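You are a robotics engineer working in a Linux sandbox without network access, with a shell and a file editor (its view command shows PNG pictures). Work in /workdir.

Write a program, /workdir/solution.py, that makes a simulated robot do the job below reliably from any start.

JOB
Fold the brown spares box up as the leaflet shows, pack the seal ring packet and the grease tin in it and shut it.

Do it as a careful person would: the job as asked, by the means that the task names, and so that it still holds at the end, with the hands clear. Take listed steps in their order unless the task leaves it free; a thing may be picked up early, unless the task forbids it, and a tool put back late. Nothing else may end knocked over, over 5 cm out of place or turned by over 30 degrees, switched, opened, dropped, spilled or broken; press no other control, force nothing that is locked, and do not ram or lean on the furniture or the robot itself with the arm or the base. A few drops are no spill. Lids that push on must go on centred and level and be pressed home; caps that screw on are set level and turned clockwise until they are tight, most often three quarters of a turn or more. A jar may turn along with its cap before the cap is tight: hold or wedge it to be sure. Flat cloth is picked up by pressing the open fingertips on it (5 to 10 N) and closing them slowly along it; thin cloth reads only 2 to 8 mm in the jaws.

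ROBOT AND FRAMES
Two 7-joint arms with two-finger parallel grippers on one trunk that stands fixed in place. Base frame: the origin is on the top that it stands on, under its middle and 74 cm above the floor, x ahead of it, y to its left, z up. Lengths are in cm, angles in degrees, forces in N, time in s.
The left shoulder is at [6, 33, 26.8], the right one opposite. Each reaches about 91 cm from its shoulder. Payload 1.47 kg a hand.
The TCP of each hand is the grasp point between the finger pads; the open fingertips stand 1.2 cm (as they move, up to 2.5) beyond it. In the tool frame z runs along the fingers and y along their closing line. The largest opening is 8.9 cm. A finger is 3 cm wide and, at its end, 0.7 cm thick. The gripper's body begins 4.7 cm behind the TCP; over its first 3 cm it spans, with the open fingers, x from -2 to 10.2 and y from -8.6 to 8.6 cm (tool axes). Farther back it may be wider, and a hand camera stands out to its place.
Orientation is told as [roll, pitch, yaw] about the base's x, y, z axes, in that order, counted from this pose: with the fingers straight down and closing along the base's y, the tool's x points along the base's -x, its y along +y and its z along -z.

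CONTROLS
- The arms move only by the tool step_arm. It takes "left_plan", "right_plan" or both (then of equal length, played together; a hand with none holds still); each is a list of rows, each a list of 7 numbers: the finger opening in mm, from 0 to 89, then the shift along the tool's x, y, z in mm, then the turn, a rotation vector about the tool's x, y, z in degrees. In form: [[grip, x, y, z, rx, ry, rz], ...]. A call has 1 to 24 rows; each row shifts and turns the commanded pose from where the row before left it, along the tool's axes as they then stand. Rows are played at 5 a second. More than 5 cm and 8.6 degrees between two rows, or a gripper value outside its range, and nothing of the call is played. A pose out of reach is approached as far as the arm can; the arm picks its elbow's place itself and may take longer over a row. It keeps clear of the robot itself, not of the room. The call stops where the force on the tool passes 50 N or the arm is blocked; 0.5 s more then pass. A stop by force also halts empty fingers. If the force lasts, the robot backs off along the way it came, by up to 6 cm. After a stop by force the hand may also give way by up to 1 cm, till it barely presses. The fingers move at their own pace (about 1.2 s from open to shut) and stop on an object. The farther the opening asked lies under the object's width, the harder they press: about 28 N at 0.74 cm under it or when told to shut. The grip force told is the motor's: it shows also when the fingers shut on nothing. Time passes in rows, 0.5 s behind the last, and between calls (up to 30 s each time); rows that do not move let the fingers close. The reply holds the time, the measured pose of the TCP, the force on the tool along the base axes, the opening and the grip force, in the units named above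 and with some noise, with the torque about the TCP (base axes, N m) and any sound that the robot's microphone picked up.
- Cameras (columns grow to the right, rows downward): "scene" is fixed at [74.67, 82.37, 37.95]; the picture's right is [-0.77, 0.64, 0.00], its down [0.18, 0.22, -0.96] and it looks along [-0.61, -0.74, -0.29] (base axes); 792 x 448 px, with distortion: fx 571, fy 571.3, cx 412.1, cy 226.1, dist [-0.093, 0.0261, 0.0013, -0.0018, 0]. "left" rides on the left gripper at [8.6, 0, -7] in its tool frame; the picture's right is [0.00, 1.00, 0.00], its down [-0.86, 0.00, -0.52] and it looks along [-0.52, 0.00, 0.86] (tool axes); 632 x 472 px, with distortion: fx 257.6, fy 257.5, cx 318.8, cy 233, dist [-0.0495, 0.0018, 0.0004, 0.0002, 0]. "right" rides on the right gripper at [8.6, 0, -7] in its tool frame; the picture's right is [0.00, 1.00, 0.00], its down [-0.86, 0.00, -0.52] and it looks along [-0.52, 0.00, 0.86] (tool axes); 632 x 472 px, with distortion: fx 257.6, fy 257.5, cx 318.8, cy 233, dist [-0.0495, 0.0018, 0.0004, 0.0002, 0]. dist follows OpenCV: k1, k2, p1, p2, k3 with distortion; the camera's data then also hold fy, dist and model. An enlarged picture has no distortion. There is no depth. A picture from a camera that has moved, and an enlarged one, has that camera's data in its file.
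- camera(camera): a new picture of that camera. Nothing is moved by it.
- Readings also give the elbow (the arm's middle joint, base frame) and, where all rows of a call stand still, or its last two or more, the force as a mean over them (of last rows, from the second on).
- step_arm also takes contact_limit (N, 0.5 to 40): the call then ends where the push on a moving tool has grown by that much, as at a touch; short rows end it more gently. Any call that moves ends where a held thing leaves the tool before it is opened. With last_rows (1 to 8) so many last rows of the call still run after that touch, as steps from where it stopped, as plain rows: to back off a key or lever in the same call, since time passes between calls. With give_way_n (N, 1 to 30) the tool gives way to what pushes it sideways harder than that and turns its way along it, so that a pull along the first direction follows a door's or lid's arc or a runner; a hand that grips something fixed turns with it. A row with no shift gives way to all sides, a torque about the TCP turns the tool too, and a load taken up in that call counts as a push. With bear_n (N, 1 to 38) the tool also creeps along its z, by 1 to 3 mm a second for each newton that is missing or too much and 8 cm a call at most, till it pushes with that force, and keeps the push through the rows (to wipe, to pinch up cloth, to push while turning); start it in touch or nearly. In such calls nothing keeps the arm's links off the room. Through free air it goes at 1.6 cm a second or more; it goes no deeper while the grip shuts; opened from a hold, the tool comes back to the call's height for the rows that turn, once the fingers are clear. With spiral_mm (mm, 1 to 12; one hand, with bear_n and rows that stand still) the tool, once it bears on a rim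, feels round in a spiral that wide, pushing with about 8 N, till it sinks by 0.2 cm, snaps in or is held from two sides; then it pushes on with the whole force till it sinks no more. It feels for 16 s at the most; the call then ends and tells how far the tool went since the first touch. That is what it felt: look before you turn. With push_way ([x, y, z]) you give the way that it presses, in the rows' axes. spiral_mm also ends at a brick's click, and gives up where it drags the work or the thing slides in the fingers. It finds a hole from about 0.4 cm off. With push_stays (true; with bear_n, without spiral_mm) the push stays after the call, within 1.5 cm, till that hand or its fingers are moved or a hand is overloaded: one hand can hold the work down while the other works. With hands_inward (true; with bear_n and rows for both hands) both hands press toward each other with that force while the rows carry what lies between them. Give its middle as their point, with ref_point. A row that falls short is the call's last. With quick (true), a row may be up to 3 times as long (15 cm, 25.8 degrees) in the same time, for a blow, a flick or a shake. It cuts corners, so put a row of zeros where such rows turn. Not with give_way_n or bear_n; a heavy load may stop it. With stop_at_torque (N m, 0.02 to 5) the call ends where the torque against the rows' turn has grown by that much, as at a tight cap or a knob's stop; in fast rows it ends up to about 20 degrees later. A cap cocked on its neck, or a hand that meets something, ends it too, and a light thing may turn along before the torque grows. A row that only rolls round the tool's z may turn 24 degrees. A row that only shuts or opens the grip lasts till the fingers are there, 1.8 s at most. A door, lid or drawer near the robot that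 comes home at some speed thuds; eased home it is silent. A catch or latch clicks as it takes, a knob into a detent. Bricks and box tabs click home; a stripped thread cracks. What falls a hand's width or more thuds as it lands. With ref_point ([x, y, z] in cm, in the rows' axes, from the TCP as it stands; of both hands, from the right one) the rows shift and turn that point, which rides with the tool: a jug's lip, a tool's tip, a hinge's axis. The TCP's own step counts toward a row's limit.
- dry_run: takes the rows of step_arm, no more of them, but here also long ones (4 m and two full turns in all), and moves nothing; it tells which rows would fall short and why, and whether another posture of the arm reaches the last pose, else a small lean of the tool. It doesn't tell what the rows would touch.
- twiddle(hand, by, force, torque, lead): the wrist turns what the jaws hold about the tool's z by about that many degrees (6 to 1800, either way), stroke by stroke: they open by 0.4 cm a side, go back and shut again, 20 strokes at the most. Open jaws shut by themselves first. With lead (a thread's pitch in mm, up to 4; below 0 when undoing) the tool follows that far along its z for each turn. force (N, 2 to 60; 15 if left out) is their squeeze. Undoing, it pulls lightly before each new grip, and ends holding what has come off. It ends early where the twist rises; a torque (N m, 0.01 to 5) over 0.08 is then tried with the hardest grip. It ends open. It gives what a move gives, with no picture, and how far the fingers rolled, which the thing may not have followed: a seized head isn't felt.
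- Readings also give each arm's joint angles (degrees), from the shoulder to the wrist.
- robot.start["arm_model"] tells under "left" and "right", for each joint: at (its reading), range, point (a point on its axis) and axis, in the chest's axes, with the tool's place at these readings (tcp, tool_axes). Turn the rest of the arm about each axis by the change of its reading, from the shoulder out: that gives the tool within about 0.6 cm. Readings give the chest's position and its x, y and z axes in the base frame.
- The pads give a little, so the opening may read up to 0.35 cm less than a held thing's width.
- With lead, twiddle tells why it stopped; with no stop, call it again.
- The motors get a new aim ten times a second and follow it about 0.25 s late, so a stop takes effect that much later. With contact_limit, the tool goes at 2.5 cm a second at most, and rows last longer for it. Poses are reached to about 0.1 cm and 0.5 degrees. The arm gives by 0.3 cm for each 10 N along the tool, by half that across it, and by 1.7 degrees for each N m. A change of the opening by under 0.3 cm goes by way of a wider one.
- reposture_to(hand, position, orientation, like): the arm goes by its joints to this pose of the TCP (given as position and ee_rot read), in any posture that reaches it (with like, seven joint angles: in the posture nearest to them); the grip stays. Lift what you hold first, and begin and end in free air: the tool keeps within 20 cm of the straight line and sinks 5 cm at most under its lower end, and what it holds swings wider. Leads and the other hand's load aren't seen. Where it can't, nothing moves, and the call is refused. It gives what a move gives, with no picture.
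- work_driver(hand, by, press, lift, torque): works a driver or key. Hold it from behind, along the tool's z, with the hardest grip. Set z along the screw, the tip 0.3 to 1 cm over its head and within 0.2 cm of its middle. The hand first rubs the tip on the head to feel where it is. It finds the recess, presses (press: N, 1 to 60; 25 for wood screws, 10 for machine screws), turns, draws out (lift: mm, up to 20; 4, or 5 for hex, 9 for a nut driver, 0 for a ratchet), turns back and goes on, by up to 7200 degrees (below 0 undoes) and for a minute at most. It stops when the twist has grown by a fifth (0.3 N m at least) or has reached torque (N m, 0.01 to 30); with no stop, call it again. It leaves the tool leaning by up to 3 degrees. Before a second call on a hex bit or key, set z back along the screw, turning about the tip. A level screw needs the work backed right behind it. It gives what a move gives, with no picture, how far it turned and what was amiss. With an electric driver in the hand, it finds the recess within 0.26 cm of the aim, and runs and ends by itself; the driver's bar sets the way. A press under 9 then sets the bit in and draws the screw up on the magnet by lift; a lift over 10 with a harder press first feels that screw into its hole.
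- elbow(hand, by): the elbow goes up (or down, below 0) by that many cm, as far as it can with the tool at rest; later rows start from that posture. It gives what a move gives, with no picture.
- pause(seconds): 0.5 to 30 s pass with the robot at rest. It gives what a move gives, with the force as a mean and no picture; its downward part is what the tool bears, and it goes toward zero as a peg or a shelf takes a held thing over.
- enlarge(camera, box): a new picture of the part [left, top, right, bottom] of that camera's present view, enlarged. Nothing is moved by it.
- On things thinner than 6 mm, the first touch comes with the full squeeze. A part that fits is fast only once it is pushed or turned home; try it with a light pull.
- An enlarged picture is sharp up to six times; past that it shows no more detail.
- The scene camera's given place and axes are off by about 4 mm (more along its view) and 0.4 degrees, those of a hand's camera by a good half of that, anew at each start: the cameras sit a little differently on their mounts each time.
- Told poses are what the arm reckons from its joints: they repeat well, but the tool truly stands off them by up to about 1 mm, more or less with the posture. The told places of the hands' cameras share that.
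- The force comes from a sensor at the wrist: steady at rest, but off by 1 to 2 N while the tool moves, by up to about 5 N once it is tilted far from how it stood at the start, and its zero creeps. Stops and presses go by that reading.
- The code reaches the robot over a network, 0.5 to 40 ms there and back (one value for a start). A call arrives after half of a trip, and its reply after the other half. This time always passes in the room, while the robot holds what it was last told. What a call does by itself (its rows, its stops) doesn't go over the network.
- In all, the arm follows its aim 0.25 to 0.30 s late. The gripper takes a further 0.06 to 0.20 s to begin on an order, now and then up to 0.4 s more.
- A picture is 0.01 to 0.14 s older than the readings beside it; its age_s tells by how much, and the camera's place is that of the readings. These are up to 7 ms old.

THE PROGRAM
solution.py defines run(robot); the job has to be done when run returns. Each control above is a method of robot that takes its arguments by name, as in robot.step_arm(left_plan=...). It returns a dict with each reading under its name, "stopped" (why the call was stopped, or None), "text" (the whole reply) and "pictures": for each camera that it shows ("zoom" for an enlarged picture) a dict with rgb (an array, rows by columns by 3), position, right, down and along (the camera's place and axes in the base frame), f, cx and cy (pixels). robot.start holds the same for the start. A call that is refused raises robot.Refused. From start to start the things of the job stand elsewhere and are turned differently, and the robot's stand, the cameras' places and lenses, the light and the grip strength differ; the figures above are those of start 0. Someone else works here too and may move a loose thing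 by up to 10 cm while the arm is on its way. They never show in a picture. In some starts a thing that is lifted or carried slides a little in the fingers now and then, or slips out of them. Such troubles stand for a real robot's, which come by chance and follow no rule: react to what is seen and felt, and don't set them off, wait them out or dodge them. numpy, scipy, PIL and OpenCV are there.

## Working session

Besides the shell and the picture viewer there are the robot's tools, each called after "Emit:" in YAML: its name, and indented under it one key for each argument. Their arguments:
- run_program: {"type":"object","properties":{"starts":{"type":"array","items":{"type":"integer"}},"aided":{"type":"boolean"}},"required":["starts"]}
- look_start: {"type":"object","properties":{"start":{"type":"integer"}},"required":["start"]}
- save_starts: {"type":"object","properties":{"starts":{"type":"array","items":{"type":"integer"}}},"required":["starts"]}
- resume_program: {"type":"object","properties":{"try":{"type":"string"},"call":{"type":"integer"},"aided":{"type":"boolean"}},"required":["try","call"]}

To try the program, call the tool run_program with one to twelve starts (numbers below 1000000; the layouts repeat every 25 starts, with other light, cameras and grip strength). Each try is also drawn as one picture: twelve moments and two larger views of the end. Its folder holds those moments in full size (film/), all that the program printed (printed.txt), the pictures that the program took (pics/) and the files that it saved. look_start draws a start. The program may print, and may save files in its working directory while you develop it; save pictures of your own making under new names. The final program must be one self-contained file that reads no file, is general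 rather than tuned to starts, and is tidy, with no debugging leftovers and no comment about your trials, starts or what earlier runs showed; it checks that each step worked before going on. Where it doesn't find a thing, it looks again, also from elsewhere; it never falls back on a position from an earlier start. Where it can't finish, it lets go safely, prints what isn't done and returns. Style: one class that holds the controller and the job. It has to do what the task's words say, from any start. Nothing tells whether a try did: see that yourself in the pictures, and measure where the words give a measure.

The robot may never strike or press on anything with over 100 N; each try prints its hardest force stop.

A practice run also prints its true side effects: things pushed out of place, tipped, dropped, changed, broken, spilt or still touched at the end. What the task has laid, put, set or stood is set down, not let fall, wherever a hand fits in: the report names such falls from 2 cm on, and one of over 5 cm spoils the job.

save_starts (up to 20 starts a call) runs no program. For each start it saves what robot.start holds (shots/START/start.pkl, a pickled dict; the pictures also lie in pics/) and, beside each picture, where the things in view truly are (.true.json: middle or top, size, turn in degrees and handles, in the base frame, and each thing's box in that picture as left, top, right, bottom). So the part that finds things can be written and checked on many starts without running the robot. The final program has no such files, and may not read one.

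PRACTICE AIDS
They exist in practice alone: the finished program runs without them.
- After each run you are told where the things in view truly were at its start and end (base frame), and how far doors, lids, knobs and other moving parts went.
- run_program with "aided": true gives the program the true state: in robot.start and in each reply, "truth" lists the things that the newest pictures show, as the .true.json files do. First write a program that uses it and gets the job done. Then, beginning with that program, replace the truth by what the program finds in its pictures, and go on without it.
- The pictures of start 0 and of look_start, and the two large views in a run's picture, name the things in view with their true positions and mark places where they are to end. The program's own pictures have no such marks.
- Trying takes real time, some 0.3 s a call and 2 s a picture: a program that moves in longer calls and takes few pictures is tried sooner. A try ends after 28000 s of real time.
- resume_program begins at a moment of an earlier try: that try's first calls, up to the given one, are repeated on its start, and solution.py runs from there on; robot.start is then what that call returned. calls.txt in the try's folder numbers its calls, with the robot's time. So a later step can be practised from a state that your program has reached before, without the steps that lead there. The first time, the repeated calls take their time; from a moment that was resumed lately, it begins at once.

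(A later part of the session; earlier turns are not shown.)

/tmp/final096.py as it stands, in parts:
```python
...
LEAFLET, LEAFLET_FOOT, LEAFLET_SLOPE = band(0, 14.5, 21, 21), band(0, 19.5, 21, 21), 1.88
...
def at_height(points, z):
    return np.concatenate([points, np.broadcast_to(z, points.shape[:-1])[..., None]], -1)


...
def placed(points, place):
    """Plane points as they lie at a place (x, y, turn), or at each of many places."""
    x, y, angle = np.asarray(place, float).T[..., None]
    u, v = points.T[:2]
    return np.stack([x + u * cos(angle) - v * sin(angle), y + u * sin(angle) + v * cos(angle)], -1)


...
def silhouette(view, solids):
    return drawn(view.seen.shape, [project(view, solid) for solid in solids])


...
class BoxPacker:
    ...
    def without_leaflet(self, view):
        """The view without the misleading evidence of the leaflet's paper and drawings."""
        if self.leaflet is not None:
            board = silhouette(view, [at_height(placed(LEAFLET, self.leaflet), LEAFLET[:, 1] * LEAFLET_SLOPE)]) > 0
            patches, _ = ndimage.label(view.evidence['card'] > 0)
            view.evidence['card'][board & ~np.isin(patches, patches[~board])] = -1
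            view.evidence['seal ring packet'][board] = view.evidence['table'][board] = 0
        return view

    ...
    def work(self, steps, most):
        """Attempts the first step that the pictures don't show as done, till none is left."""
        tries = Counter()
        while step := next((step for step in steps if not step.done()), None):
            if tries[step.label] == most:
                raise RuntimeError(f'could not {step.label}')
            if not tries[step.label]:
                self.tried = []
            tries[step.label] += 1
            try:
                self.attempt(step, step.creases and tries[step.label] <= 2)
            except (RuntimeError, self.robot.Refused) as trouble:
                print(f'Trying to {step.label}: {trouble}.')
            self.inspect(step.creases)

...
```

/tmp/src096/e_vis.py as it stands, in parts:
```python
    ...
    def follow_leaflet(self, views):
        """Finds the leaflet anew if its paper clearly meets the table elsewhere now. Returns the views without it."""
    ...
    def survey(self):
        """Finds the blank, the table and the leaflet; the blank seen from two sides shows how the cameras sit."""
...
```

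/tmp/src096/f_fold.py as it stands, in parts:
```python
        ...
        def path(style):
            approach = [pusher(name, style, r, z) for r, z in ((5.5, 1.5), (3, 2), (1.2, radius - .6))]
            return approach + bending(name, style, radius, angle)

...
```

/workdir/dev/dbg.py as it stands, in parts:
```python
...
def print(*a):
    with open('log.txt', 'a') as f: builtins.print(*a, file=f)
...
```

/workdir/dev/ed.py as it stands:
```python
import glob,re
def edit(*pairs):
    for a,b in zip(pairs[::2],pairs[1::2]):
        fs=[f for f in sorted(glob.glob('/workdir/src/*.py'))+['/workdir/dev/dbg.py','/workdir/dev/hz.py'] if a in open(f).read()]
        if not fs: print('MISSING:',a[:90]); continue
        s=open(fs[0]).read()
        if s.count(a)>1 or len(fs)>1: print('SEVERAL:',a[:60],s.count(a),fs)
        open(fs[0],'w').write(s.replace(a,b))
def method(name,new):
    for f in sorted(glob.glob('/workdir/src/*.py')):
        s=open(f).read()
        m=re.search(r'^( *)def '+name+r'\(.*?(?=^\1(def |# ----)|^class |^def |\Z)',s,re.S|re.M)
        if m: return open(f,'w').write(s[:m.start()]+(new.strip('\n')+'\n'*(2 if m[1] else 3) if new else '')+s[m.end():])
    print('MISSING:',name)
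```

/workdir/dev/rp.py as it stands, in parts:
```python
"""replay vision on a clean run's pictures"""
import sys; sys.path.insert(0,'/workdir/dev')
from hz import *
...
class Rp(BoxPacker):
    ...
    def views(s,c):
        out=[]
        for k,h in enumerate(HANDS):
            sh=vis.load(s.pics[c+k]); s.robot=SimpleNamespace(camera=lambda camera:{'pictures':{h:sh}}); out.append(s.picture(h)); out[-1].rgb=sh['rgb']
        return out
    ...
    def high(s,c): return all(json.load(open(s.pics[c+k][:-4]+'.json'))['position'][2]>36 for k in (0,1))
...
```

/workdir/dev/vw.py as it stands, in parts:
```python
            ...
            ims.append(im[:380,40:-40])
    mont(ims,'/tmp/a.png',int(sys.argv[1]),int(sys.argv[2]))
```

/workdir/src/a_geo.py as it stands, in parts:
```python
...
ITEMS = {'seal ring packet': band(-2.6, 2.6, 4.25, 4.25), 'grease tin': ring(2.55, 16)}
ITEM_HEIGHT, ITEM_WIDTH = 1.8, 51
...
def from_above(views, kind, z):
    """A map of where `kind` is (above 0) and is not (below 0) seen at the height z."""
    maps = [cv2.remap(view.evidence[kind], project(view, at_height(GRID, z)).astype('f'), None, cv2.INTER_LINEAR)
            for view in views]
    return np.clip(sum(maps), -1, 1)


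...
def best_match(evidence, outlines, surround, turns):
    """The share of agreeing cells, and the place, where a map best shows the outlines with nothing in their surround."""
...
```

Emit:
resume_program:
  try: "096_start211"
  call: 1

```text
start 211: the program ran to its end; ended at 550 s after 360 calls; force stops 0; side effects: none; picture: runs/100_start211/film.png
truly, at the start (base frame, cm): brown spares box middle [17.1, -8.4, 0.2], turned -177.0 degrees; seal ring packet middle [4.1, 18.0, 0.9], turned -76.0 degrees; brown spares box inside top [17.1, -8.5, 0.3], turned -177.0 degrees; grease tin middle [16.7, 26.1, 0.9], turned -47.0 degrees; leaflet middle [43.8, -10.6, 13.3], turned -93.0 degrees; brown spares box left front ear middle [28.2, 4.5, 0.2], turned to -0.0 degrees (shut 90.0, open 0.0); brown spares box left side middle [28.9, -7.7, 0.2], turned to 0.0 degrees (shut 90.0, open 0.0); marker pen middle [45.0, 34.0, 0.9], turned -70.0 degrees; parts bin middle [49.0, 71.0, 6.3], turned -90.0 degrees; brown spares box front wall middle [16.4, 3.9, 0.2], turned to -0.0 degrees (shut 90.0, open 0.0); brown spares box wall top middle [16.2, 6.9, 0.2], turned to -0.0 degrees (shut 90.0, open 0.0); brown spares box inner wall middle [16.0, 9.8, 0.2], turned to -0.0 degrees (shut 90.0, open 0.0); brown spares box left back ear middle [29.6, -19.9, 0.2], turned to 0.0 degrees (shut 90.0, open 0.0); brown spares box back wall middle [17.8, -20.7, 0.2], turned to -0.0 degrees (shut 90.0, open 0.0)
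truly, at the end (base frame, cm): brown spares box middle [17.1, -8.4, 0.2], turned -177.0 degrees; seal ring packet middle [29.7, 28.7, 0.9], turned -110.0 degrees; brown spares box inside top [17.1, -8.5, 0.3], turned -177.0 degrees; grease tin middle [36.0, 38.1, 0.9], turned -51.0 degrees; brown spares box lid middle [18.5, -32.5, 0.2], turned to 0.0 degrees (shut 90.0, open 0.0); brown spares box left lid wing middle [29.3, -32.2, 0.2], turned to 0.0 degrees (shut 90.0, open 0.0); brown spares box front wall middle [16.4, 3.9, 0.2], turned to -0.0 degrees (shut 90.0, open 0.0); brown spares box left front ear middle [28.2, 4.5, 0.2], turned to -0.0 degrees (shut 90.0, open 0.0); brown spares box left side middle [28.9, -7.7, 0.2], turned to 0.0 degrees (shut 90.0, open 0.0); brown spares box wall top middle [16.2, 6.9, 0.2], turned to -0.0 degrees (shut 90.0, open 0.0); leaflet middle [43.7, -10.6, 13.3], turned -93.0 degrees; brown spares box back wall middle [17.8, -20.7, 0.2], turned to -0.0 degrees (shut 90.0, open 0.0); brown spares box left back ear middle [29.6, -19.9, 0.2], turned to 0.0 degrees (shut 90.0, open 0.0); brown spares box inner wall middle [16.0, 9.8, 0.2], turned to -0.0 degrees (shut 90.0, open 0.0); brown spares box lid flap middle [19.2, -43.8, 0.2], turned to 0.0 degrees (shut 90.0, open 0.0); brown spares box right lid wing middle [7.8, -33.5, 0.2], turned to 0.0 degrees (shut 90.0, open 0.0)
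truly, parts that move: brown spares box left front ear turns from 90 (shut) to 0 (open) degrees: -0 at the start, -0 to -0 on the way, -0 at the end; brown spares box left side turns from 90 (shut) to 0 (open) degrees: 0 at the start, 0 to 0 on the way, 0 at the end; brown spares box front wall turns from 90 (shut) to 0 (open) degrees: -0 at the start, -0 to -0 on the way, -0 at the end; brown spares box wall top turns from 90 (shut) to 0 (open) degrees: -0 at the start, -0 to -0 on the way, -0 at the end; brown spares box inner wall turns from 90 (shut) to 0 (open) degrees: -0 at the start, -0 to -0 on the way, -0 at the end; brown spares box left back ear turns from 90 (shut) to 0 (open) degrees: 0 at the start, 0 to 0 on the way, 0 at the end; brown spares box back wall turns from 90 (shut) to 0 (open) degrees: -0 at the start, -0 to -0 on the way, -0 at the end; brown spares box left lid wing turns from 90 (shut) to 0 (open) degrees: 0 at the start, 0 to 0 on the way, 0 at the end
pushed grease tin [11.9 30.   2.5] 129.7
  attempt [12.1 29.9  3. ] 6.833476421266117
  attempt [12.6 30.1  3. ] 7.221142568873708
  attempt [16.8 28.1 11.5] 11.805799422317827
  attempt [36. 38. 65.] 30.417107028775764
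got it
pushed seal ring packet None 362.3
  attempt [10.9 30.6 65. ] 5.425762619208472
  attempt [10.9 30.6 65. ] 5.425762619208472
  attempt [10.9 30.6 65. ] 5.425762619208472
  attempt [ 47.4 -29.5  -2. ] 74.95138691178435
Trying to set: the arms find no way there.
  attempt [16.9 31.  70. ] 11.118785904944838
  attempt [23.1 28.7 68. ] 17.591230769903508
could not set
```

```bash
cd /workdir && cat > /tmp/t6.py <<'E'
import sys; sys.path.insert(0,'/workdir/dev')
from rp import *
b=Rp('100_start211'); b.survey(); print(b.leaflet)
name='seal ring packet'; tiles=[]
for c in b.queue:
    if c>230 and b.high(c):
        v=b.follow_leaflet(b.views(c)); ev=from_above(v,name,ITEM_HEIGHT)*b.table
        s,p=best_match(ev,[ITEMS[name]],[ITEMS[name]*1.4],range(0,180,10)); print(c,round(s,2),p,b.leaflet)
        if p[0]>40 and s>.6: tiles+=[v[1].rgb,np.repeat(((v[1].evidence[name]+1)*127).astype('u1')[...,None],3,2)]
from PIL import Image
Image.fromarray(np.hstack(tiles[:2])).save('/tmp/a.png')
E
python3 /tmp/t6.py
```

```text
[ 34.  -10.5 268. ]
240 0.46 [43.5  8.   0. ] [ 34.  -10.5 268. ]
258 0.4 [12.5 30.  60. ] [ 34.  -10.5 268. ]
280 0.47 [13.  30.5 60. ] [ 34.  -10.5 268. ]
301 0.8 [16.5 30.5 70. ] [ 34.  -10.5 268. ]
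319 0.72 [17. 31. 70.] [ 34.  -10.5 268. ]
342 0.76 [23. 28. 70.] [ 34.  -10.5 268. ]
359 0.75 [29.5 28.  70. ] [ 34.  -10.5 268. ]Traceback (most recent call last):
  File "/tmp/t6.py", line 11, in <module>
    Image.fromarray(np.hstack(tiles[:2])).save('/tmp/a.png')
                    ~~~~~~~~~^^^^^^^^^^^
    return _nx.concatenate(arrs, 1, dtype=dtype, casting=casting)
           ~~~~~~~~~~~~~~~^^^^^^^^^^^^^^^^^^^^^^^^^^^^^^^^^^^^^^^
ValueError: need at least one array to concatenate
```

View /tmp/a.png

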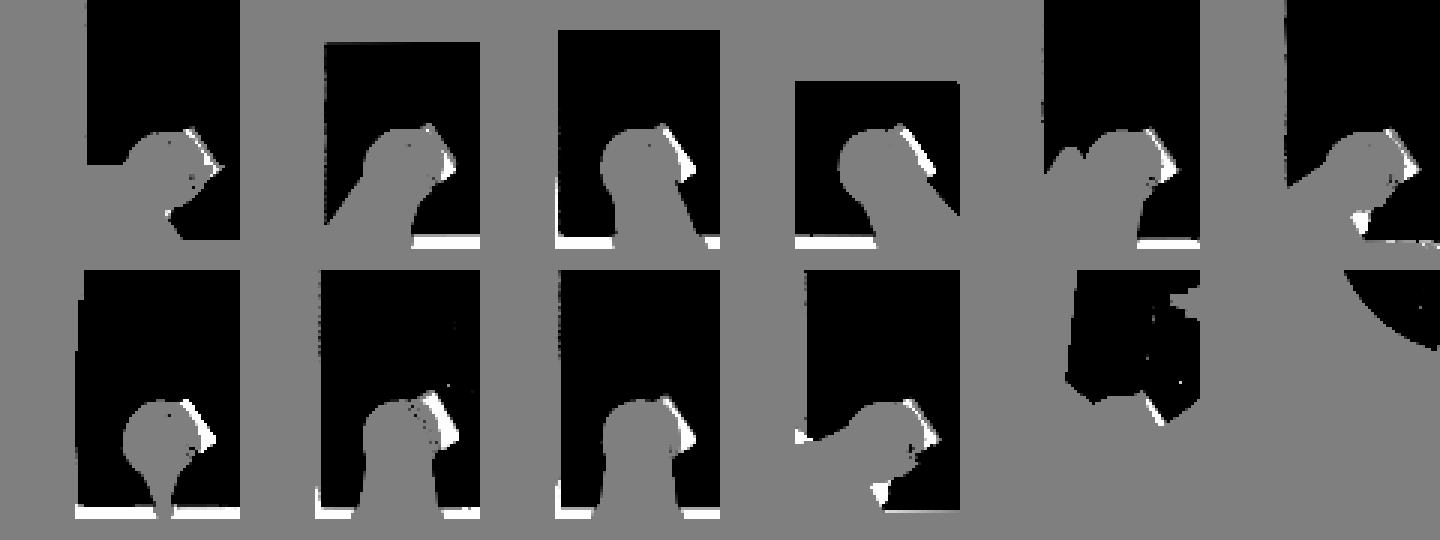

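```bash
cd /workdir && sed -i 's/if c>230 and b.high(c):/if 280<c<319:/; s/v=b.follow_leaflet(b.views(c))/v=b.views(c)/; s/tiles+=\[v\[1\].rgb,np.repeat(((v\[1\].evidence\[name\]+1)\*127).astype(.u1.)\[...,None\],3,2)\]/tiles+=[np.vstack([w.rgb[::2,::2] for w in v]),np.vstack([np.repeat(((w.evidence[name]+1)*127).astype("u1")[::2,::2,None],3,2) for w in v])]/' /tmp/t6.py && python3 /tmp/t6.py
```

```text
[ 34.  -10.5 268. ]
285 0.52 [ 49.5   7.  100. ] [ 34.  -10.5 268. ]
288 0.52 [50.   6.5 80. ] [ 34.  -10.5 268. ]
301 0.8 [16.5 30.5 70. ] [ 34.  -10.5 268. ]
308 0.68 [16.5 31.  70. ] [ 34.  -10.5 268. ]
311 0.61 [ 47. -30.   0.] [ 34.  -10.5 268. ]
```

View /tmp/a.png

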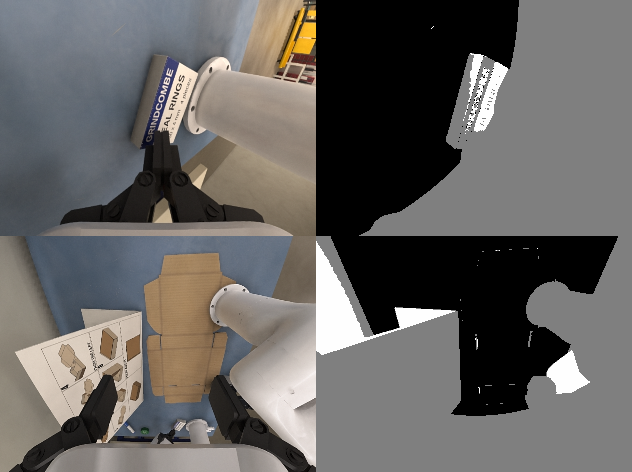

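```bash
cd /workdir && python3 - <<'E'
exec(open('dev/ed.py').read())
edit('''            view.evidence['seal ring packet'][board] = view.evidence['table'][board] = 0
''','''            foot = silhouette(view, [at_height(placed(LEAFLET_FOOT, self.leaflet), 0)]) > 0
            view.evidence['seal ring packet'][board | foot] = view.evidence['table'][board] = 0
''','''            if tries[step.label] == most:
''','''            if tries[step.label] == most + 3 * bool(step.item):  # an item may have to be drawn out first
''')
E
bash dev/mk final; python3 /tmp/t6.py 2>&1 | head -7; awk 'length>125' solution.py; diff /tmp/final096.py solution.py
```

```text
[ 34.  -10.5 268. ]
285 0.44 [12.5 31.  60. ] [ 34.  -10.5 268. ]
288 0.47 [18. 14. 30.] [ 34.  -10.5 268. ]
301 0.8 [16.5 30.5 70. ] [ 34.  -10.5 268. ]
308 0.68 [16.5 31.  70. ] [ 34.  -10.5 268. ]
311 0.46 [ -3.5 -10.5  60. ] [ 34.  -10.5 268. ]
Traceback (most recent call last):
50a51
> POST_BERTH = 2.2                        # the fingertips come no nearer than this to where the robot stands
52c53
< TRAVEL_ROOM = 6, 3, 3, 3, 2, 2, .5       # room around a travelling arm, in the order of clearance()
---
> TRAVEL_ROOM = 6, 3, 3, 3, 2, 2, .5      # room around a travelling arm, in the order of clearance()
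856c857,858
<             view.evidence['seal ring packet'][board] = view.evidence['table'][board] = 0
---
>             foot = silhouette(view, [at_height(placed(LEAFLET_FOOT, self.leaflet), 0)]) > 0
>             view.evidence['seal ring packet'][board | foot] = view.evidence['table'][board] = 0
1348c1350
<         beneath = self.off_posts(at) < 2  # from under one of the robot's feet it first comes straight out
---
>         beneath = self.off_posts(at) < 3  # from under one of the robot's feet it first comes straight out
1356c1358,1359
<         post, ways = self.in_box_frame(min(self.posts(), key=lambda post: length(post[:2] - at)))[:2], []
---
>         nearest = min(self.posts(), key=lambda post: length(post[:2] - at))
>         post, ways = self.in_box_frame(nearest * (1, 1, 0))[:2], []
1357a1361
>         corner = post + (corner - post) * max(1, (nearest[2] + POST_BERTH) / length(corner - post))
1362,1364c1366,1370
<                 pose = standing(tool(np.r_[tips, ITEM_HEIGHT], facing + yaw, lean * turn(Z, facing)[:2, 0]))
<                 ways.append(Way(None, [pose, shifted(pose, pull)]))
<         return self.draw(self.off_card(ways, 2), 6)
---
>                 outward = turn(Z, facing)[:, 0]
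>                 pose = standing(tool(np.r_[tips, ITEM_HEIGHT], facing + yaw, lean * outward[:2]))
>                 from_aside = [shifted(pose, 1.5 * outward)] if beneath else []
>                 ways.append(Way(None, [*from_aside, pose, shifted(pose, pull)]))
>         return self.draw(self.off_card(ways, 3), 6)
1369,1370c1375,1379
<         self.press(part.hand, part.path[0], newtons)
<         self.move({part.hand: [shifted(self.here(part.hand), part.path[1].p - part.path[0].p)]}, contact_limit=12)
---
>         *from_aside, start, end = part.path
>         if from_aside:
>             self.move({part.hand: [shifted(start, Z * .3)]}, .3)
>         self.press(part.hand, start, newtons)
>         self.move({part.hand: [shifted(self.here(part.hand), end.p - start.p)]}, contact_limit=12)
1645c1654
<             if tries[step.label] == most:
---
>             if tries[step.label] == most + 3 * bool(step.item):  # an item may have to be drawn out first
```

Emit:
run_program:
  starts: [213,217,219,221,203,205,209,214,218,224,233,265]

```text
start 213: the program ran to its end; ended at 1351 s after 765 calls; force stops 0; side effects: none; picture: runs/101_start213/film.png
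truly, at the start (base frame, cm): brown spares box middle [16.5, -7.0, 0.2], turned 173.0 degrees; seal ring packet middle [2.6, 21.1, 0.9], turned 29.0 degrees; brown spares box inside top [16.5, -7.1, 0.3], turned 173.0 degrees; grease tin middle [15.4, 22.7, 0.9], turned 2.0 degrees; brown spares box left front ear middle [29.8, 3.7, 0.2], turned to -0.0 degrees (shut 90.0, open 0.0); leaflet middle [43.6, -19.4, 13.3], turned -95.0 degrees; brown spares box left side middle [28.3, -8.5, 0.2], turned to 0.0 degrees (shut 90.0, open 0.0); marker pen middle [45.0, 34.0, 0.9], turned -70.0 degrees; brown spares box wall top middle [18.5, 8.2, 0.2], turned to -0.0 degrees (shut 90.0, open 0.0); brown spares box front wall middle [18.1, 5.3, 0.2], turned to -0.0 degrees (shut 90.0, open 0.0); parts bin middle [49.0, 71.0, 6.3], turned -90.0 degrees; brown spares box inner wall middle [18.9, 11.1, 0.2], turned to -0.0 degrees (shut 90.0, open 0.0); brown spares box left back ear middle [26.7, -20.6, 0.2], turned to 0.0 degrees (shut 90.0, open 0.0); brown spares box right front ear middle [6.4, 6.7, 0.2], turned to -0.0 degrees (shut 90.0, open 0.0); brown spares box back wall middle [15.0, -19.2, 0.2], turned to -0.0 degrees (shut 90.0, open 0.0)
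truly, at the end (base frame, cm): brown spares box inside top [24.1, 8.9, 0.3], turned -177.0 degrees; brown spares box wall top middle [23.6, 18.4, 5.5], turned to 80.8 degrees (shut 90.0, open 0.0); brown spares box lid middle [24.1, 8.4, 5.1], turned to 93.7 degrees (shut 90.0, open 0.0); brown spares box right lid wing middle [15.6, 8.3, 3.0], turned to 96.1 degrees (shut 90.0, open 0.0); brown spares box right side middle [14.9, 8.6, 2.8], turned to 89.6 degrees (shut 90.0, open 0.0); brown spares box inner wall middle [23.6, 18.0, 3.0], turned to 98.3 degrees (shut 90.0, open 0.0); brown spares box front wall middle [23.6, 18.7, 2.8], turned to 89.5 degrees (shut 90.0, open 0.0); brown spares box lid flap middle [23.6, 17.6, 2.6], turned to 86.3 degrees (shut 90.0, open 0.0); brown spares box back wall middle [24.6, -0.7, 2.8], turned to 88.4 degrees (shut 90.0, open 0.0); leaflet middle [43.6, -19.4, 13.3], turned -95.0 degrees; brown spares box left lid wing middle [32.8, 9.2, 3.0], turned to 89.8 degrees (shut 90.0, open 0.0); brown spares box left side middle [33.2, 9.5, 2.8], turned to 89.7 degrees (shut 90.0, open 0.0)
truly, parts that move: brown spares box left front ear turns from 90 (shut) to 0 (open) degrees: -0 at the start, -19.6 to 153.3 on the way, 89.6 at the end; brown spares box left side turns from 90 (shut) to 0 (open) degrees: 0 at the start, 0 to 143.3 on the way, 89.7 at the end; brown spares box wall top turns from 90 (shut) to 0 (open) degrees: -0 at the start, -0 to 97.1 on the way, 80.8 at the end; brown spares box front wall turns from 90 (shut) to 0 (open) degrees: -0 at the start, -0 to 90.5 on the way, 89.5 at the end; brown spares box inner wall turns from 90 (shut) to 0 (open) degrees: -0 at the start, -0 to 109.2 on the way, 98.3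 at the end; brown spares box left back ear turns from 90 (shut) to 0 (open) degrees: 0 at the start, -19.5 to 166.4 on the way, 93.4 at the end; brown spares box right front ear turns from 90 (shut) to 0 (open) degrees: -0 at the start, -27.9 to 150.6 on the way, 89.6 at the end; brown spares box back wall turns from 90 (shut) to 0 (open) degrees: -0 at the start, -2.1 to 90.6 on the way, 88.4 at the end
The box is folded, packed and shut.

start 217: the program ran to its end; ended at 1410 s after 797 calls; force stops 0; side effects: none; picture: runs/101_start217/film.png
truly, at the start (base frame, cm): brown spares box middle [17.0, -9.6, 0.2], turned 180.0 degrees; seal ring packet middle [-0.3, 16.5, 0.9], turned -168.0 degrees; brown spares box inside top [17.0, -9.8, 0.3], turned 180.0 degrees; leaflet middle [44.1, -23.6, 13.3], turned -94.0 degrees; brown spares box left side middle [28.8, -9.7, 0.2], turned to 0.0 degrees (shut 90.0, open 0.0); brown spares box left back ear middle [28.8, -21.9, 0.2], turned to 0.0 degrees (shut 90.0, open 0.0); brown spares box left front ear middle [28.9, 2.6, 0.2], turned to -0.0 degrees (shut 90.0, open 0.0); marker pen middle [45.0, 34.0, 0.9], turned -70.0 degrees; brown spares box left lid wing middle [27.7, -34.1, 0.2], turned to 0.0 degrees (shut 90.0, open 0.0); brown spares box back wall middle [17.0, -21.9, 0.2], turned to -0.0 degrees (shut 90.0, open 0.0); brown spares box front wall middle [17.1, 2.7, 0.2], turned to -0.0 degrees (shut 90.0, open 0.0); brown spares box wall top middle [17.1, 5.7, 0.2], turned to -0.0 degrees (shut 90.0, open 0.0); brown spares box inner wall middle [17.1, 8.6, 0.2], turned to -0.0 degrees (shut 90.0, open 0.0); brown spares box lid middle [16.9, -33.7, 0.2], turned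 to 0.0 degrees (shut 90.0, open 0.0)
truly, at the end (base frame, cm): brown spares box inside top [20.8, 6.0, 0.3], turned -169.0 degrees; leaflet middle [44.1, -23.6, 13.3], turned -94.0 degrees; brown spares box wall top middle [19.0, 15.3, 5.5], turned to 81.5 degrees (shut 90.0, open 0.0); brown spares box lid middle [20.9, 5.5, 5.1], turned to 93.9 degrees (shut 90.0, open 0.0); brown spares box right lid wing middle [12.2, 4.1, 3.0], turned to 89.7 degrees (shut 90.0, open 0.0); brown spares box inner wall middle [19.1, 15.0, 2.9], turned to 97.7 degrees (shut 90.0, open 0.0); brown spares box right side middle [11.7, 4.5, 2.8], turned to 89.7 degrees (shut 90.0, open 0.0); brown spares box front wall middle [19.0, 15.7, 2.8], turned to 89.5 degrees (shut 90.0, open 0.0); brown spares box lid flap middle [19.2, 14.5, 2.6], turned to 86.0 degrees (shut 90.0, open 0.0); brown spares box back wall middle [22.5, -3.4, 2.8], turned to 88.1 degrees (shut 90.0, open 0.0); brown spares box left lid wing middle [29.2, 7.3, 3.0], turned to 95.0 degrees (shut 90.0, open 0.0); brown spares box left side middle [29.7, 7.8, 2.8], turned to 89.7 degrees (shut 90.0, open 0.0)
truly, parts that move: brown spares box left side turns from 90 (shut) to 0 (open) degrees: 0 at the start, 0 to 140.5 on the way, 89.7 at the end; brown spares box left back ear turns from 90 (shut) to 0 (open) degrees: 0 at the start, -12 to 168.1 on the way, 93.1 at the end; brown spares box left front ear turns from 90 (shut) to 0 (open) degrees: -0 at the start, -12 to 156.1 on the way, 89.6 at the end; brown spares box left lid wing turns from 90 (shut) to 0 (open) degrees: 0 at the start, 0 to 162.6 on the way, 95 at the end; brown spares box back wall turns from 90 (shut) to 0 (open) degrees: -0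 at the start, -2.1 to 90.7 on the way, 88.1 at the end; brown spares box front wall turns from 90 (shut) to 0 (open) degrees: -0 at the start, -0.2 to 90.5 on the way, 89.5 at the end; brown spares box wall top turns from 90 (shut) to 0 (open) degrees: -0 at the start, -0 to 96.8 on the way, 81.5 at the end; brown spares box inner wall turns from 90 (shut) to 0 (open) degrees: -0 at the start, -0 to 109.2 on the way, 97.7 at the end
The box is folded, packed and shut.

start 219: the program ran to its end; ended at 1177 s after 669 calls; force stops 0; side effects: none; picture: runs/101_start219/film.png
truly, at the start (base frame, cm): brown spares box middle [19.4, 16.8, 0.2], turned -4.0 degrees; seal ring packet middle [16.1, -20.3, 0.9], turned 100.0 degrees; brown spares box inside top [19.4, 17.0, 0.3], turned -4.0 degrees; grease tin middle [2.4, -11.1, 0.9], turned 144.0 degrees; brown spares box right back ear middle [32.0, 28.3, 0.2], turned to 0.0 degrees (shut 90.0, open 0.0); brown spares box right side middle [31.2, 16.0, 0.2], turned to -0.0 degrees (shut 90.0, open 0.0); brown spares box right lid wing middle [31.9, 40.5, 0.2], turned to 0.0 degrees (shut 90.0, open 0.0); brown spares box right front ear middle [30.4, 3.8, 0.2], turned to -0.0 degrees (shut 90.0, open 0.0); brown spares box back wall middle [20.3, 29.1, 0.2], turned to -0.0 degrees (shut 90.0, open 0.0); brown spares box lid middle [21.1, 40.9, 0.2], turned to 0.0 degrees (shut 90.0, open 0.0); brown spares box inner wall middle [18.2, -1.4, 0.2], turned to -0.0 degrees (shut 90.0, open 0.0); brown spares box wall top middle [18.4, 1.6, 0.2], turned to -0.0 degrees (shut 90.0, open 0.0); brown spares box front wall middle [18.6, 4.5, 0.2], turned to -0.0 degrees (shut 90.0, open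 0.0); brown spares box lid flap middle [21.9, 52.2, 0.2], turned to 0.0 degrees (shut 90.0, open 0.0)
truly, at the end (base frame, cm): brown spares box inside top [24.7, -6.0, 0.3], turned -18.0 degrees; brown spares box wall top middle [21.7, -15.0, 5.5], turned to 81.7 degrees (shut 90.0, open 0.0); brown spares box lid middle [24.9, -5.5, 5.4], turned to 92.5 degrees (shut 90.0, open 0.0); brown spares box lid flap middle [22.0, -14.3, 3.2], turned to 87.4 degrees (shut 90.0, open 0.0); brown spares box inner wall middle [21.8, -14.7, 2.9], turned to 97.5 degrees (shut 90.0, open 0.0); brown spares box front wall middle [21.6, -15.3, 2.8], turned to 89.5 degrees (shut 90.0, open 0.0); brown spares box right lid wing middle [33.0, -8.6, 3.3], turned to 89.9 degrees (shut 90.0, open 0.0); brown spares box right side middle [33.4, -9.0, 2.8], turned to 89.8 degrees (shut 90.0, open 0.0); brown spares box left lid wing middle [16.7, -3.1, 3.3], turned to 95.0 degrees (shut 90.0, open 0.0); brown spares box left side middle [16.0, -3.3, 2.8], turned to 89.5 degrees (shut 90.0, open 0.0); brown spares box back wall middle [27.7, 3.1, 2.8], turned to 87.8 degrees (shut 90.0, open 0.0)
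truly, parts that move: brown spares box right back ear turns from 90 (shut) to 0 (open) degrees: 0 at the start, -22.3 to 158.5 on the way, 91 at the end; brown spares box right side turns from 90 (shut) to 0 (open) degrees: -0 at the start, -0 to 144.3 on the way, 89.8 at the end; brown spares box right lid wing turns from 90 (shut) to 0 (open) degrees: 0 at the start, 0 to 161.7 on the way, 89.9 at the end; brown spares box right front ear turns from 90 (shut) to 0 (open) degrees: -0 at the start, -22.4 to 153.4 on the way, 89.6 at the end; brown spares box back wall turns from 90 (shut) to 0 (open) degrees: -0 at the start, -2 to 90.6 on the way, 87.8 at the end; brown spares box lid turns from 90 (shut) to 0 (open) degrees: 0 at the start, -2.8 to 92.5 on the way, 92.5 at the end; brown spares box inner wall turns from 90 (shut) to 0 (open) degrees: -0 at the start, -0 to 106.5 on the way, 97.5 at the end; brown spares box wall top turns from 90 (shut) to 0 (open) degrees: -0 at the start, -0 to 96.6 on the way, 81.7 at the end
The box is folded, packed and shut.

start 221: the program ran to its end; ended at 1243 s after 716 calls; force stops 0; side effects: none; picture: runs/101_start221/film.png
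truly, at the start (base frame, cm): brown spares box middle [17.1, 14.6, 0.2], turned 19.0 degrees; seal ring packet middle [25.9, -12.7, 0.9], turned 70.0 degrees; brown spares box inside top [17.0, 14.8, 0.3], turned 19.0 degrees; grease tin middle [16.2, -13.8, 0.9], turned 51.0 degrees; brown spares box right side middle [28.2, 18.5, 0.2], turned to 0.0 degrees (shut 90.0, open 0.0); brown spares box right back ear middle [24.2, 30.0, 0.2], turned to 0.0 degrees (shut 90.0, open 0.0); brown spares box right front ear middle [32.2, 6.9, 0.2], turned to -0.0 degrees (shut 90.0, open 0.0); brown spares box inner wall middle [23.0, -2.7, 0.2], turned to -0.0 degrees (shut 90.0, open 0.0); brown spares box wall top middle [22.1, 0.1, 0.2], turned to -0.0 degrees (shut 90.0, open 0.0); brown spares box right lid wing middle [19.2, 41.3, 0.2], turned to 0.0 degrees (shut 90.0, open 0.0); brown spares box back wall middle [13.0, 26.2, 0.2], turned to -0.0 degrees (shut 90.0, open 0.0); brown spares box front wall middle [21.1, 2.9, 0.2], turned to -0.0 degrees (shut 90.0, open 0.0); brown spares box lid middle [9.2, 37.4, 0.2], turned to 0.0 degrees (shut 90.0, open 0.0)
truly, at the end (base frame, cm): brown spares box wall top middle [22.9, -12.4, 5.5], turned to 81.2 degrees (shut 90.0, open 0.0); brown spares box lid middle [24.0, -2.4, 5.3], turned to 93.0 degrees (shut 90.0, open 0.0); brown spares box inner wall middle [23.0, -12.0, 2.9], turned to 97.9 degrees (shut 90.0, open 0.0); brown spares box lid flap middle [23.0, -11.6, 2.9], turned to 86.9 degrees (shut 90.0, open 0.0); brown spares box front wall middle [22.9, -12.7, 2.8], turned to 89.5 degrees (shut 90.0, open 0.0); brown spares box left side middle [14.8, -2.1, 2.8], turned to 89.6 degrees (shut 90.0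, open 0.0); brown spares box right front ear middle [29.1, -13.1, 2.8], turned to 89.6 degrees (shut 90.0, open 0.0); brown spares box back wall middle [25.0, 6.6, 2.8], turned to 88.0 degrees (shut 90.0, open 0.0); brown spares box right lid wing middle [32.6, -3.7, 3.2], turned to 89.8 degrees (shut 90.0, open 0.0); brown spares box right side middle [33.1, -4.1, 2.8], turned to 89.8 degrees (shut 90.0, open 0.0)
truly, parts that move: brown spares box right side turns from 90 (shut) to 0 (open) degrees: 0 at the start, 0 to 142 on the way, 89.8 at the end; brown spares box right back ear turns from 90 (shut) to 0 (open) degrees: 0 at the start, -16 to 166.3 on the way, 92.6 at the end; brown spares box right front ear turns from 90 (shut) to 0 (open) degrees: -0 at the start, -16 to 153.8 on the way, 89.6 at the end; brown spares box inner wall turns from 90 (shut) to 0 (open) degrees: -0 at the start, -0 to 107.9 on the way, 97.9 at the end; brown spares box wall top turns from 90 (shut) to 0 (open) degrees: -0 at the start, -0.2 to 97 on the way, 81.2 at the end; brown spares box right lid wing turns from 90 (shut) to 0 (open) degrees: 0 at the start, 0 to 160.7 on the way, 89.8 at the end; brown spares box back wall turns from 90 (shut) to 0 (open) degrees: -0 at the start, -0.3 to 90.5 on the way, 88 at the end; brown spares box front wall turns from 90 (shut) to 0 (open) degrees: -0 at the start, -0 to 90.5 on the way, 89.5 at the end
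The box is folded, packed and shut.

start 203: the program ran to its end; ended at 987 s after 643 calls; force stops 0; side effects: none; picture: runs/101_start203/film.png
truly, at the start (base frame, cm): brown spares box middle [17.4, 13.3, 0.2], turned -10.0 degrees; seal ring packet middle [20.2, -15.1, 0.9], turned -133.0 degrees; brown spares box inside top [17.4, 13.5, 0.3], turned -10.0 degrees; grease tin middle [8.2, -23.6, 0.9], turned 26.0 degrees; brown spares box right side middle [29.0, 11.2, 0.2], turned to 0.0 degrees (shut 90.0, open 0.0); brown spares box right front ear middle [26.8, -0.8, 0.2], turned to -0.0 degrees (shut 90.0, open 0.0); brown spares box right back ear middle [31.2, 23.3, 0.2], turned to 0.0 degrees (shut 90.0, open 0.0); brown spares box front wall middle [15.2, 1.2, 0.2], turned to -0.0 degrees (shut 90.0, open 0.0); brown spares box wall top middle [14.6, -1.7, 0.2], turned to -0.0 degrees (shut 90.0, open 0.0); brown spares box inner wall middle [14.1, -4.6, 0.2], turned to -0.0 degrees (shut 90.0, open 0.0); brown spares box back wall middle [19.6, 25.5, 0.2], turned to -0.0 degrees (shut 90.0, open 0.0); brown spares box right lid wing middle [32.4, 35.5, 0.2], turned to 0.0 degrees (shut 90.0, open 0.0)
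truly, at the end (base frame, cm): brown spares box middle [23.4, -1.0, 0.2], turned 20.0 degrees; seal ring packet middle [25.2, 66.0, 0.9], turned -91.0 degrees; brown spares box inside top [23.4, -0.9, 0.3], turned 20.0 degrees; grease tin middle [8.2, -23.6, 0.9], turned 26.0 degrees; brown spares box inner wall middle [26.9, -10.8, 5.7], turned to 69.2 degrees (shut 90.0, open 0.0); brown spares box right front ear middle [32.8, -7.8, 3.0], turned to 85.7 degrees (shut 90.0, open 0.0); brown spares box wall top middle [27.8, -13.2, 4.7], turned to 43.4 degrees (shut 90.0, open 0.0); brown spares box right side middle [32.3, 2.2, 2.8], turned to 85.1 degrees (shut 90.0, open 0.0); brown spares box front wall middle [27.3, -11.7, 2.3], turned to 51.9 degrees (shut 90.0, open 0.0); brown spares box lid middle [15.3, 21.7, 0.2], turned to -0.0 degrees (shut 90.0, open 0.0); brown spares box right back ear middle [26.4, 9.7, 3.0], turned to 94.1 degrees (shut 90.0, open 0.0); brown spares box left back ear middle [14.3, 5.5, 3.0], turned to 92.0 degrees (shut 90.0, open 0.0); brown spares box left front ear middle [20.6, -12.1, 3.0], turned to 87.8 degrees (shut 90.0, open 0.0); brown spares box right lid wing middle [25.3, 25.7, 0.2], turned to 0.3 degrees (shut 90.0, open 0.0); brown spares box back wall middle [19.3, 10.6, 0.2], turned to 0.0 degrees (shut 90.0, open 0.0); brown spares box left lid wing middle [5.0, 18.3, 0.2], turned to 0.4 degrees (shut 90.0, open 0.0)
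truly, parts that move: brown spares box right side turns from 90 (shut) to 0 (open) degrees: 0 at the start, 0 to 144.4 on the way, 85.1 at the end; brown spares box right front ear turns from 90 (shut) to 0 (open) degrees: -0 at the start, -22.6 to 149.6 on the way, 85.7 at the end; brown spares box right back ear turns from 90 (shut) to 0 (open) degrees: 0 at the start, -22.6 to 166.5 on the way, 94.1 at the end; brown spares box front wall turns from 90 (shut) to 0 (open) degrees: -0 at the start, -0 to 90.5 on the way, 51.9 at the end; brown spares box wall top turns from 90 (shut) to 0 (open) degrees: -0 at the start, -0 to 77.4 on the way, 43.4 at the end; brown spares box inner wall turns from 90 (shut) to 0 (open) degrees: -0 at the start, -0 to 116.3 on the way, 69.2 at the end; brown spares box back wall turns from 90 (shut) to 0 (open) degrees: -0 at the start, -2.4 to 2.2 on the way, 0 at the end; brown spares box right lid wing turns from 90 (shut) to 0 (open) degrees: 0 at the start, 0 to 0.3 on the way, 0.3 at the end
Trying to roll the front wall over: an arm fell short.
Stopped: could not roll the front wall over. Not done: roll the front wall over; lock the front wall; fold the back wall up; raise the wings; fold the far wing; fold the near wing; fold the flap; pack the seal ring packet; pack the grease tin; shut the lid

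start 205: the program ran to its end; ended at 1459 s after 819 calls; force stops 0; side effects: none; picture: runs/101_start205/film.png
truly, at the start (base frame, cm): brown spares box middle [15.9, -1.7, 0.2], turned -175.0 degrees; seal ring packet middle [17.2, 27.0, 0.9], turned 19.0 degrees; brown spares box inside top [15.9, -1.8, 0.3], turned -175.0 degrees; grease tin middle [28.0, 26.2, 0.9], turned -17.0 degrees; brown spares box left side middle [27.6, -0.7, 0.2], turned to 0.0 degrees (shut 90.0, open 0.0); brown spares box left front ear middle [26.6, 11.5, 0.2], turned to -0.0 degrees (shut 90.0, open 0.0); parts bin middle [49.0, 71.0, 6.3], turned -90.0 degrees; brown spares box left back ear middle [28.6, -12.9, 0.2], turned to 0.0 degrees (shut 90.0, open 0.0); leaflet middle [42.9, -25.5, 13.3], turned -99.0 degrees; brown spares box front wall middle [14.8, 10.6, 0.2], turned to -0.0 degrees (shut 90.0, open 0.0); marker pen middle [45.0, 34.0, 0.9], turned -70.0 degrees; brown spares box wall top middle [14.6, 13.6, 0.2], turned to -0.0 degrees (shut 90.0, open 0.0); brown spares box inner wall middle [14.3, 16.5, 0.2], turned to -0.0 degrees (shut 90.0, open 0.0); brown spares box back wall middle [16.9, -14.0, 0.2], turned to -0.0 degrees (shut 90.0, open 0.0); brown spares box left lid wing middle [28.6, -25.2, 0.2], turned to 0.0 degrees (shut 90.0, open 0.0)
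truly, at the end (base frame, cm): brown spares box inside top [22.2, 6.0, 0.3], turned -175.0 degrees; brown spares box wall top middle [21.3, 15.5, 5.5], turned to 81.5 degrees (shut 90.0, open 0.0); brown spares box lid middle [22.2, 5.5, 5.2], turned to 93.5 degrees (shut 90.0, open 0.0); brown spares box inner wall middle [21.4, 15.1, 2.9], turned to 97.6 degrees (shut 90.0, open 0.0); brown spares box front wall middle [21.3, 15.8, 2.8], turned to 89.5 degrees (shut 90.0, open 0.0); brown spares box lid flap middle [21.4, 14.7, 2.7], turned to 86.5 degrees (shut 90.0, open 0.0); brown spares box right lid wing middle [13.8, 5.0, 3.1], turned to 96.2 degrees (shut 90.0, open 0.0); brown spares box right side middle [13.1, 5.3, 2.8], turned to 89.8 degrees (shut 90.0, open 0.0); brown spares box back wall middle [23.1, -3.5, 2.8], turned to 88.3 degrees (shut 90.0, open 0.0); brown spares box left lid wing middle [30.9, 6.6, 3.1], turned to 89.6 degrees (shut 90.0, open 0.0); brown spares box left side middle [31.3, 7.0, 2.8], turned to 89.8 degrees (shut 90.0, open 0.0); leaflet middle [42.9, -25.5, 13.3], turned -99.0 degrees
truly, parts that move: brown spares box left side turns from 90 (shut) to 0 (open) degrees: 0 at the start, 0 to 144.2 on the way, 89.8 at the end; brown spares box left front ear turns from 90 (shut) to 0 (open) degrees: -0 at the start, -22 to 153.4 on the way, 89.6 at the end; brown spares box left back ear turns from 90 (shut) to 0 (open) degrees: 0 at the start, -22 to 166.1 on the way, 95 at the end; brown spares box front wall turns from 90 (shut) to 0 (open) degrees: -0 at the start, -0 to 90.5 on the way, 89.5 at the end; brown spares box wall top turns from 90 (shut) to 0 (open) degrees: -0 at the start, -0 to 97.5 on the way, 81.5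 at the end; brown spares box inner wall turns from 90 (shut) to 0 (open) degrees: -0 at the start, -0 to 107.9 on the way, 97.6 at the end; brown spares box back wall turns from 90 (shut) to 0 (open) degrees: -0 at the start, -2.2 to 90.7 on the way, 88.3 at the end; brown spares box left lid wing turns from 90 (shut) to 0 (open) degrees: 0 at the start, 0 to 162.8 on the way, 89.6 at the end
The box is folded, packed and shut.

start 209: the program ran to its end; ended at 1452 s after 849 calls; force stops 0; side effects: none; picture: runs/101_start209/film.png
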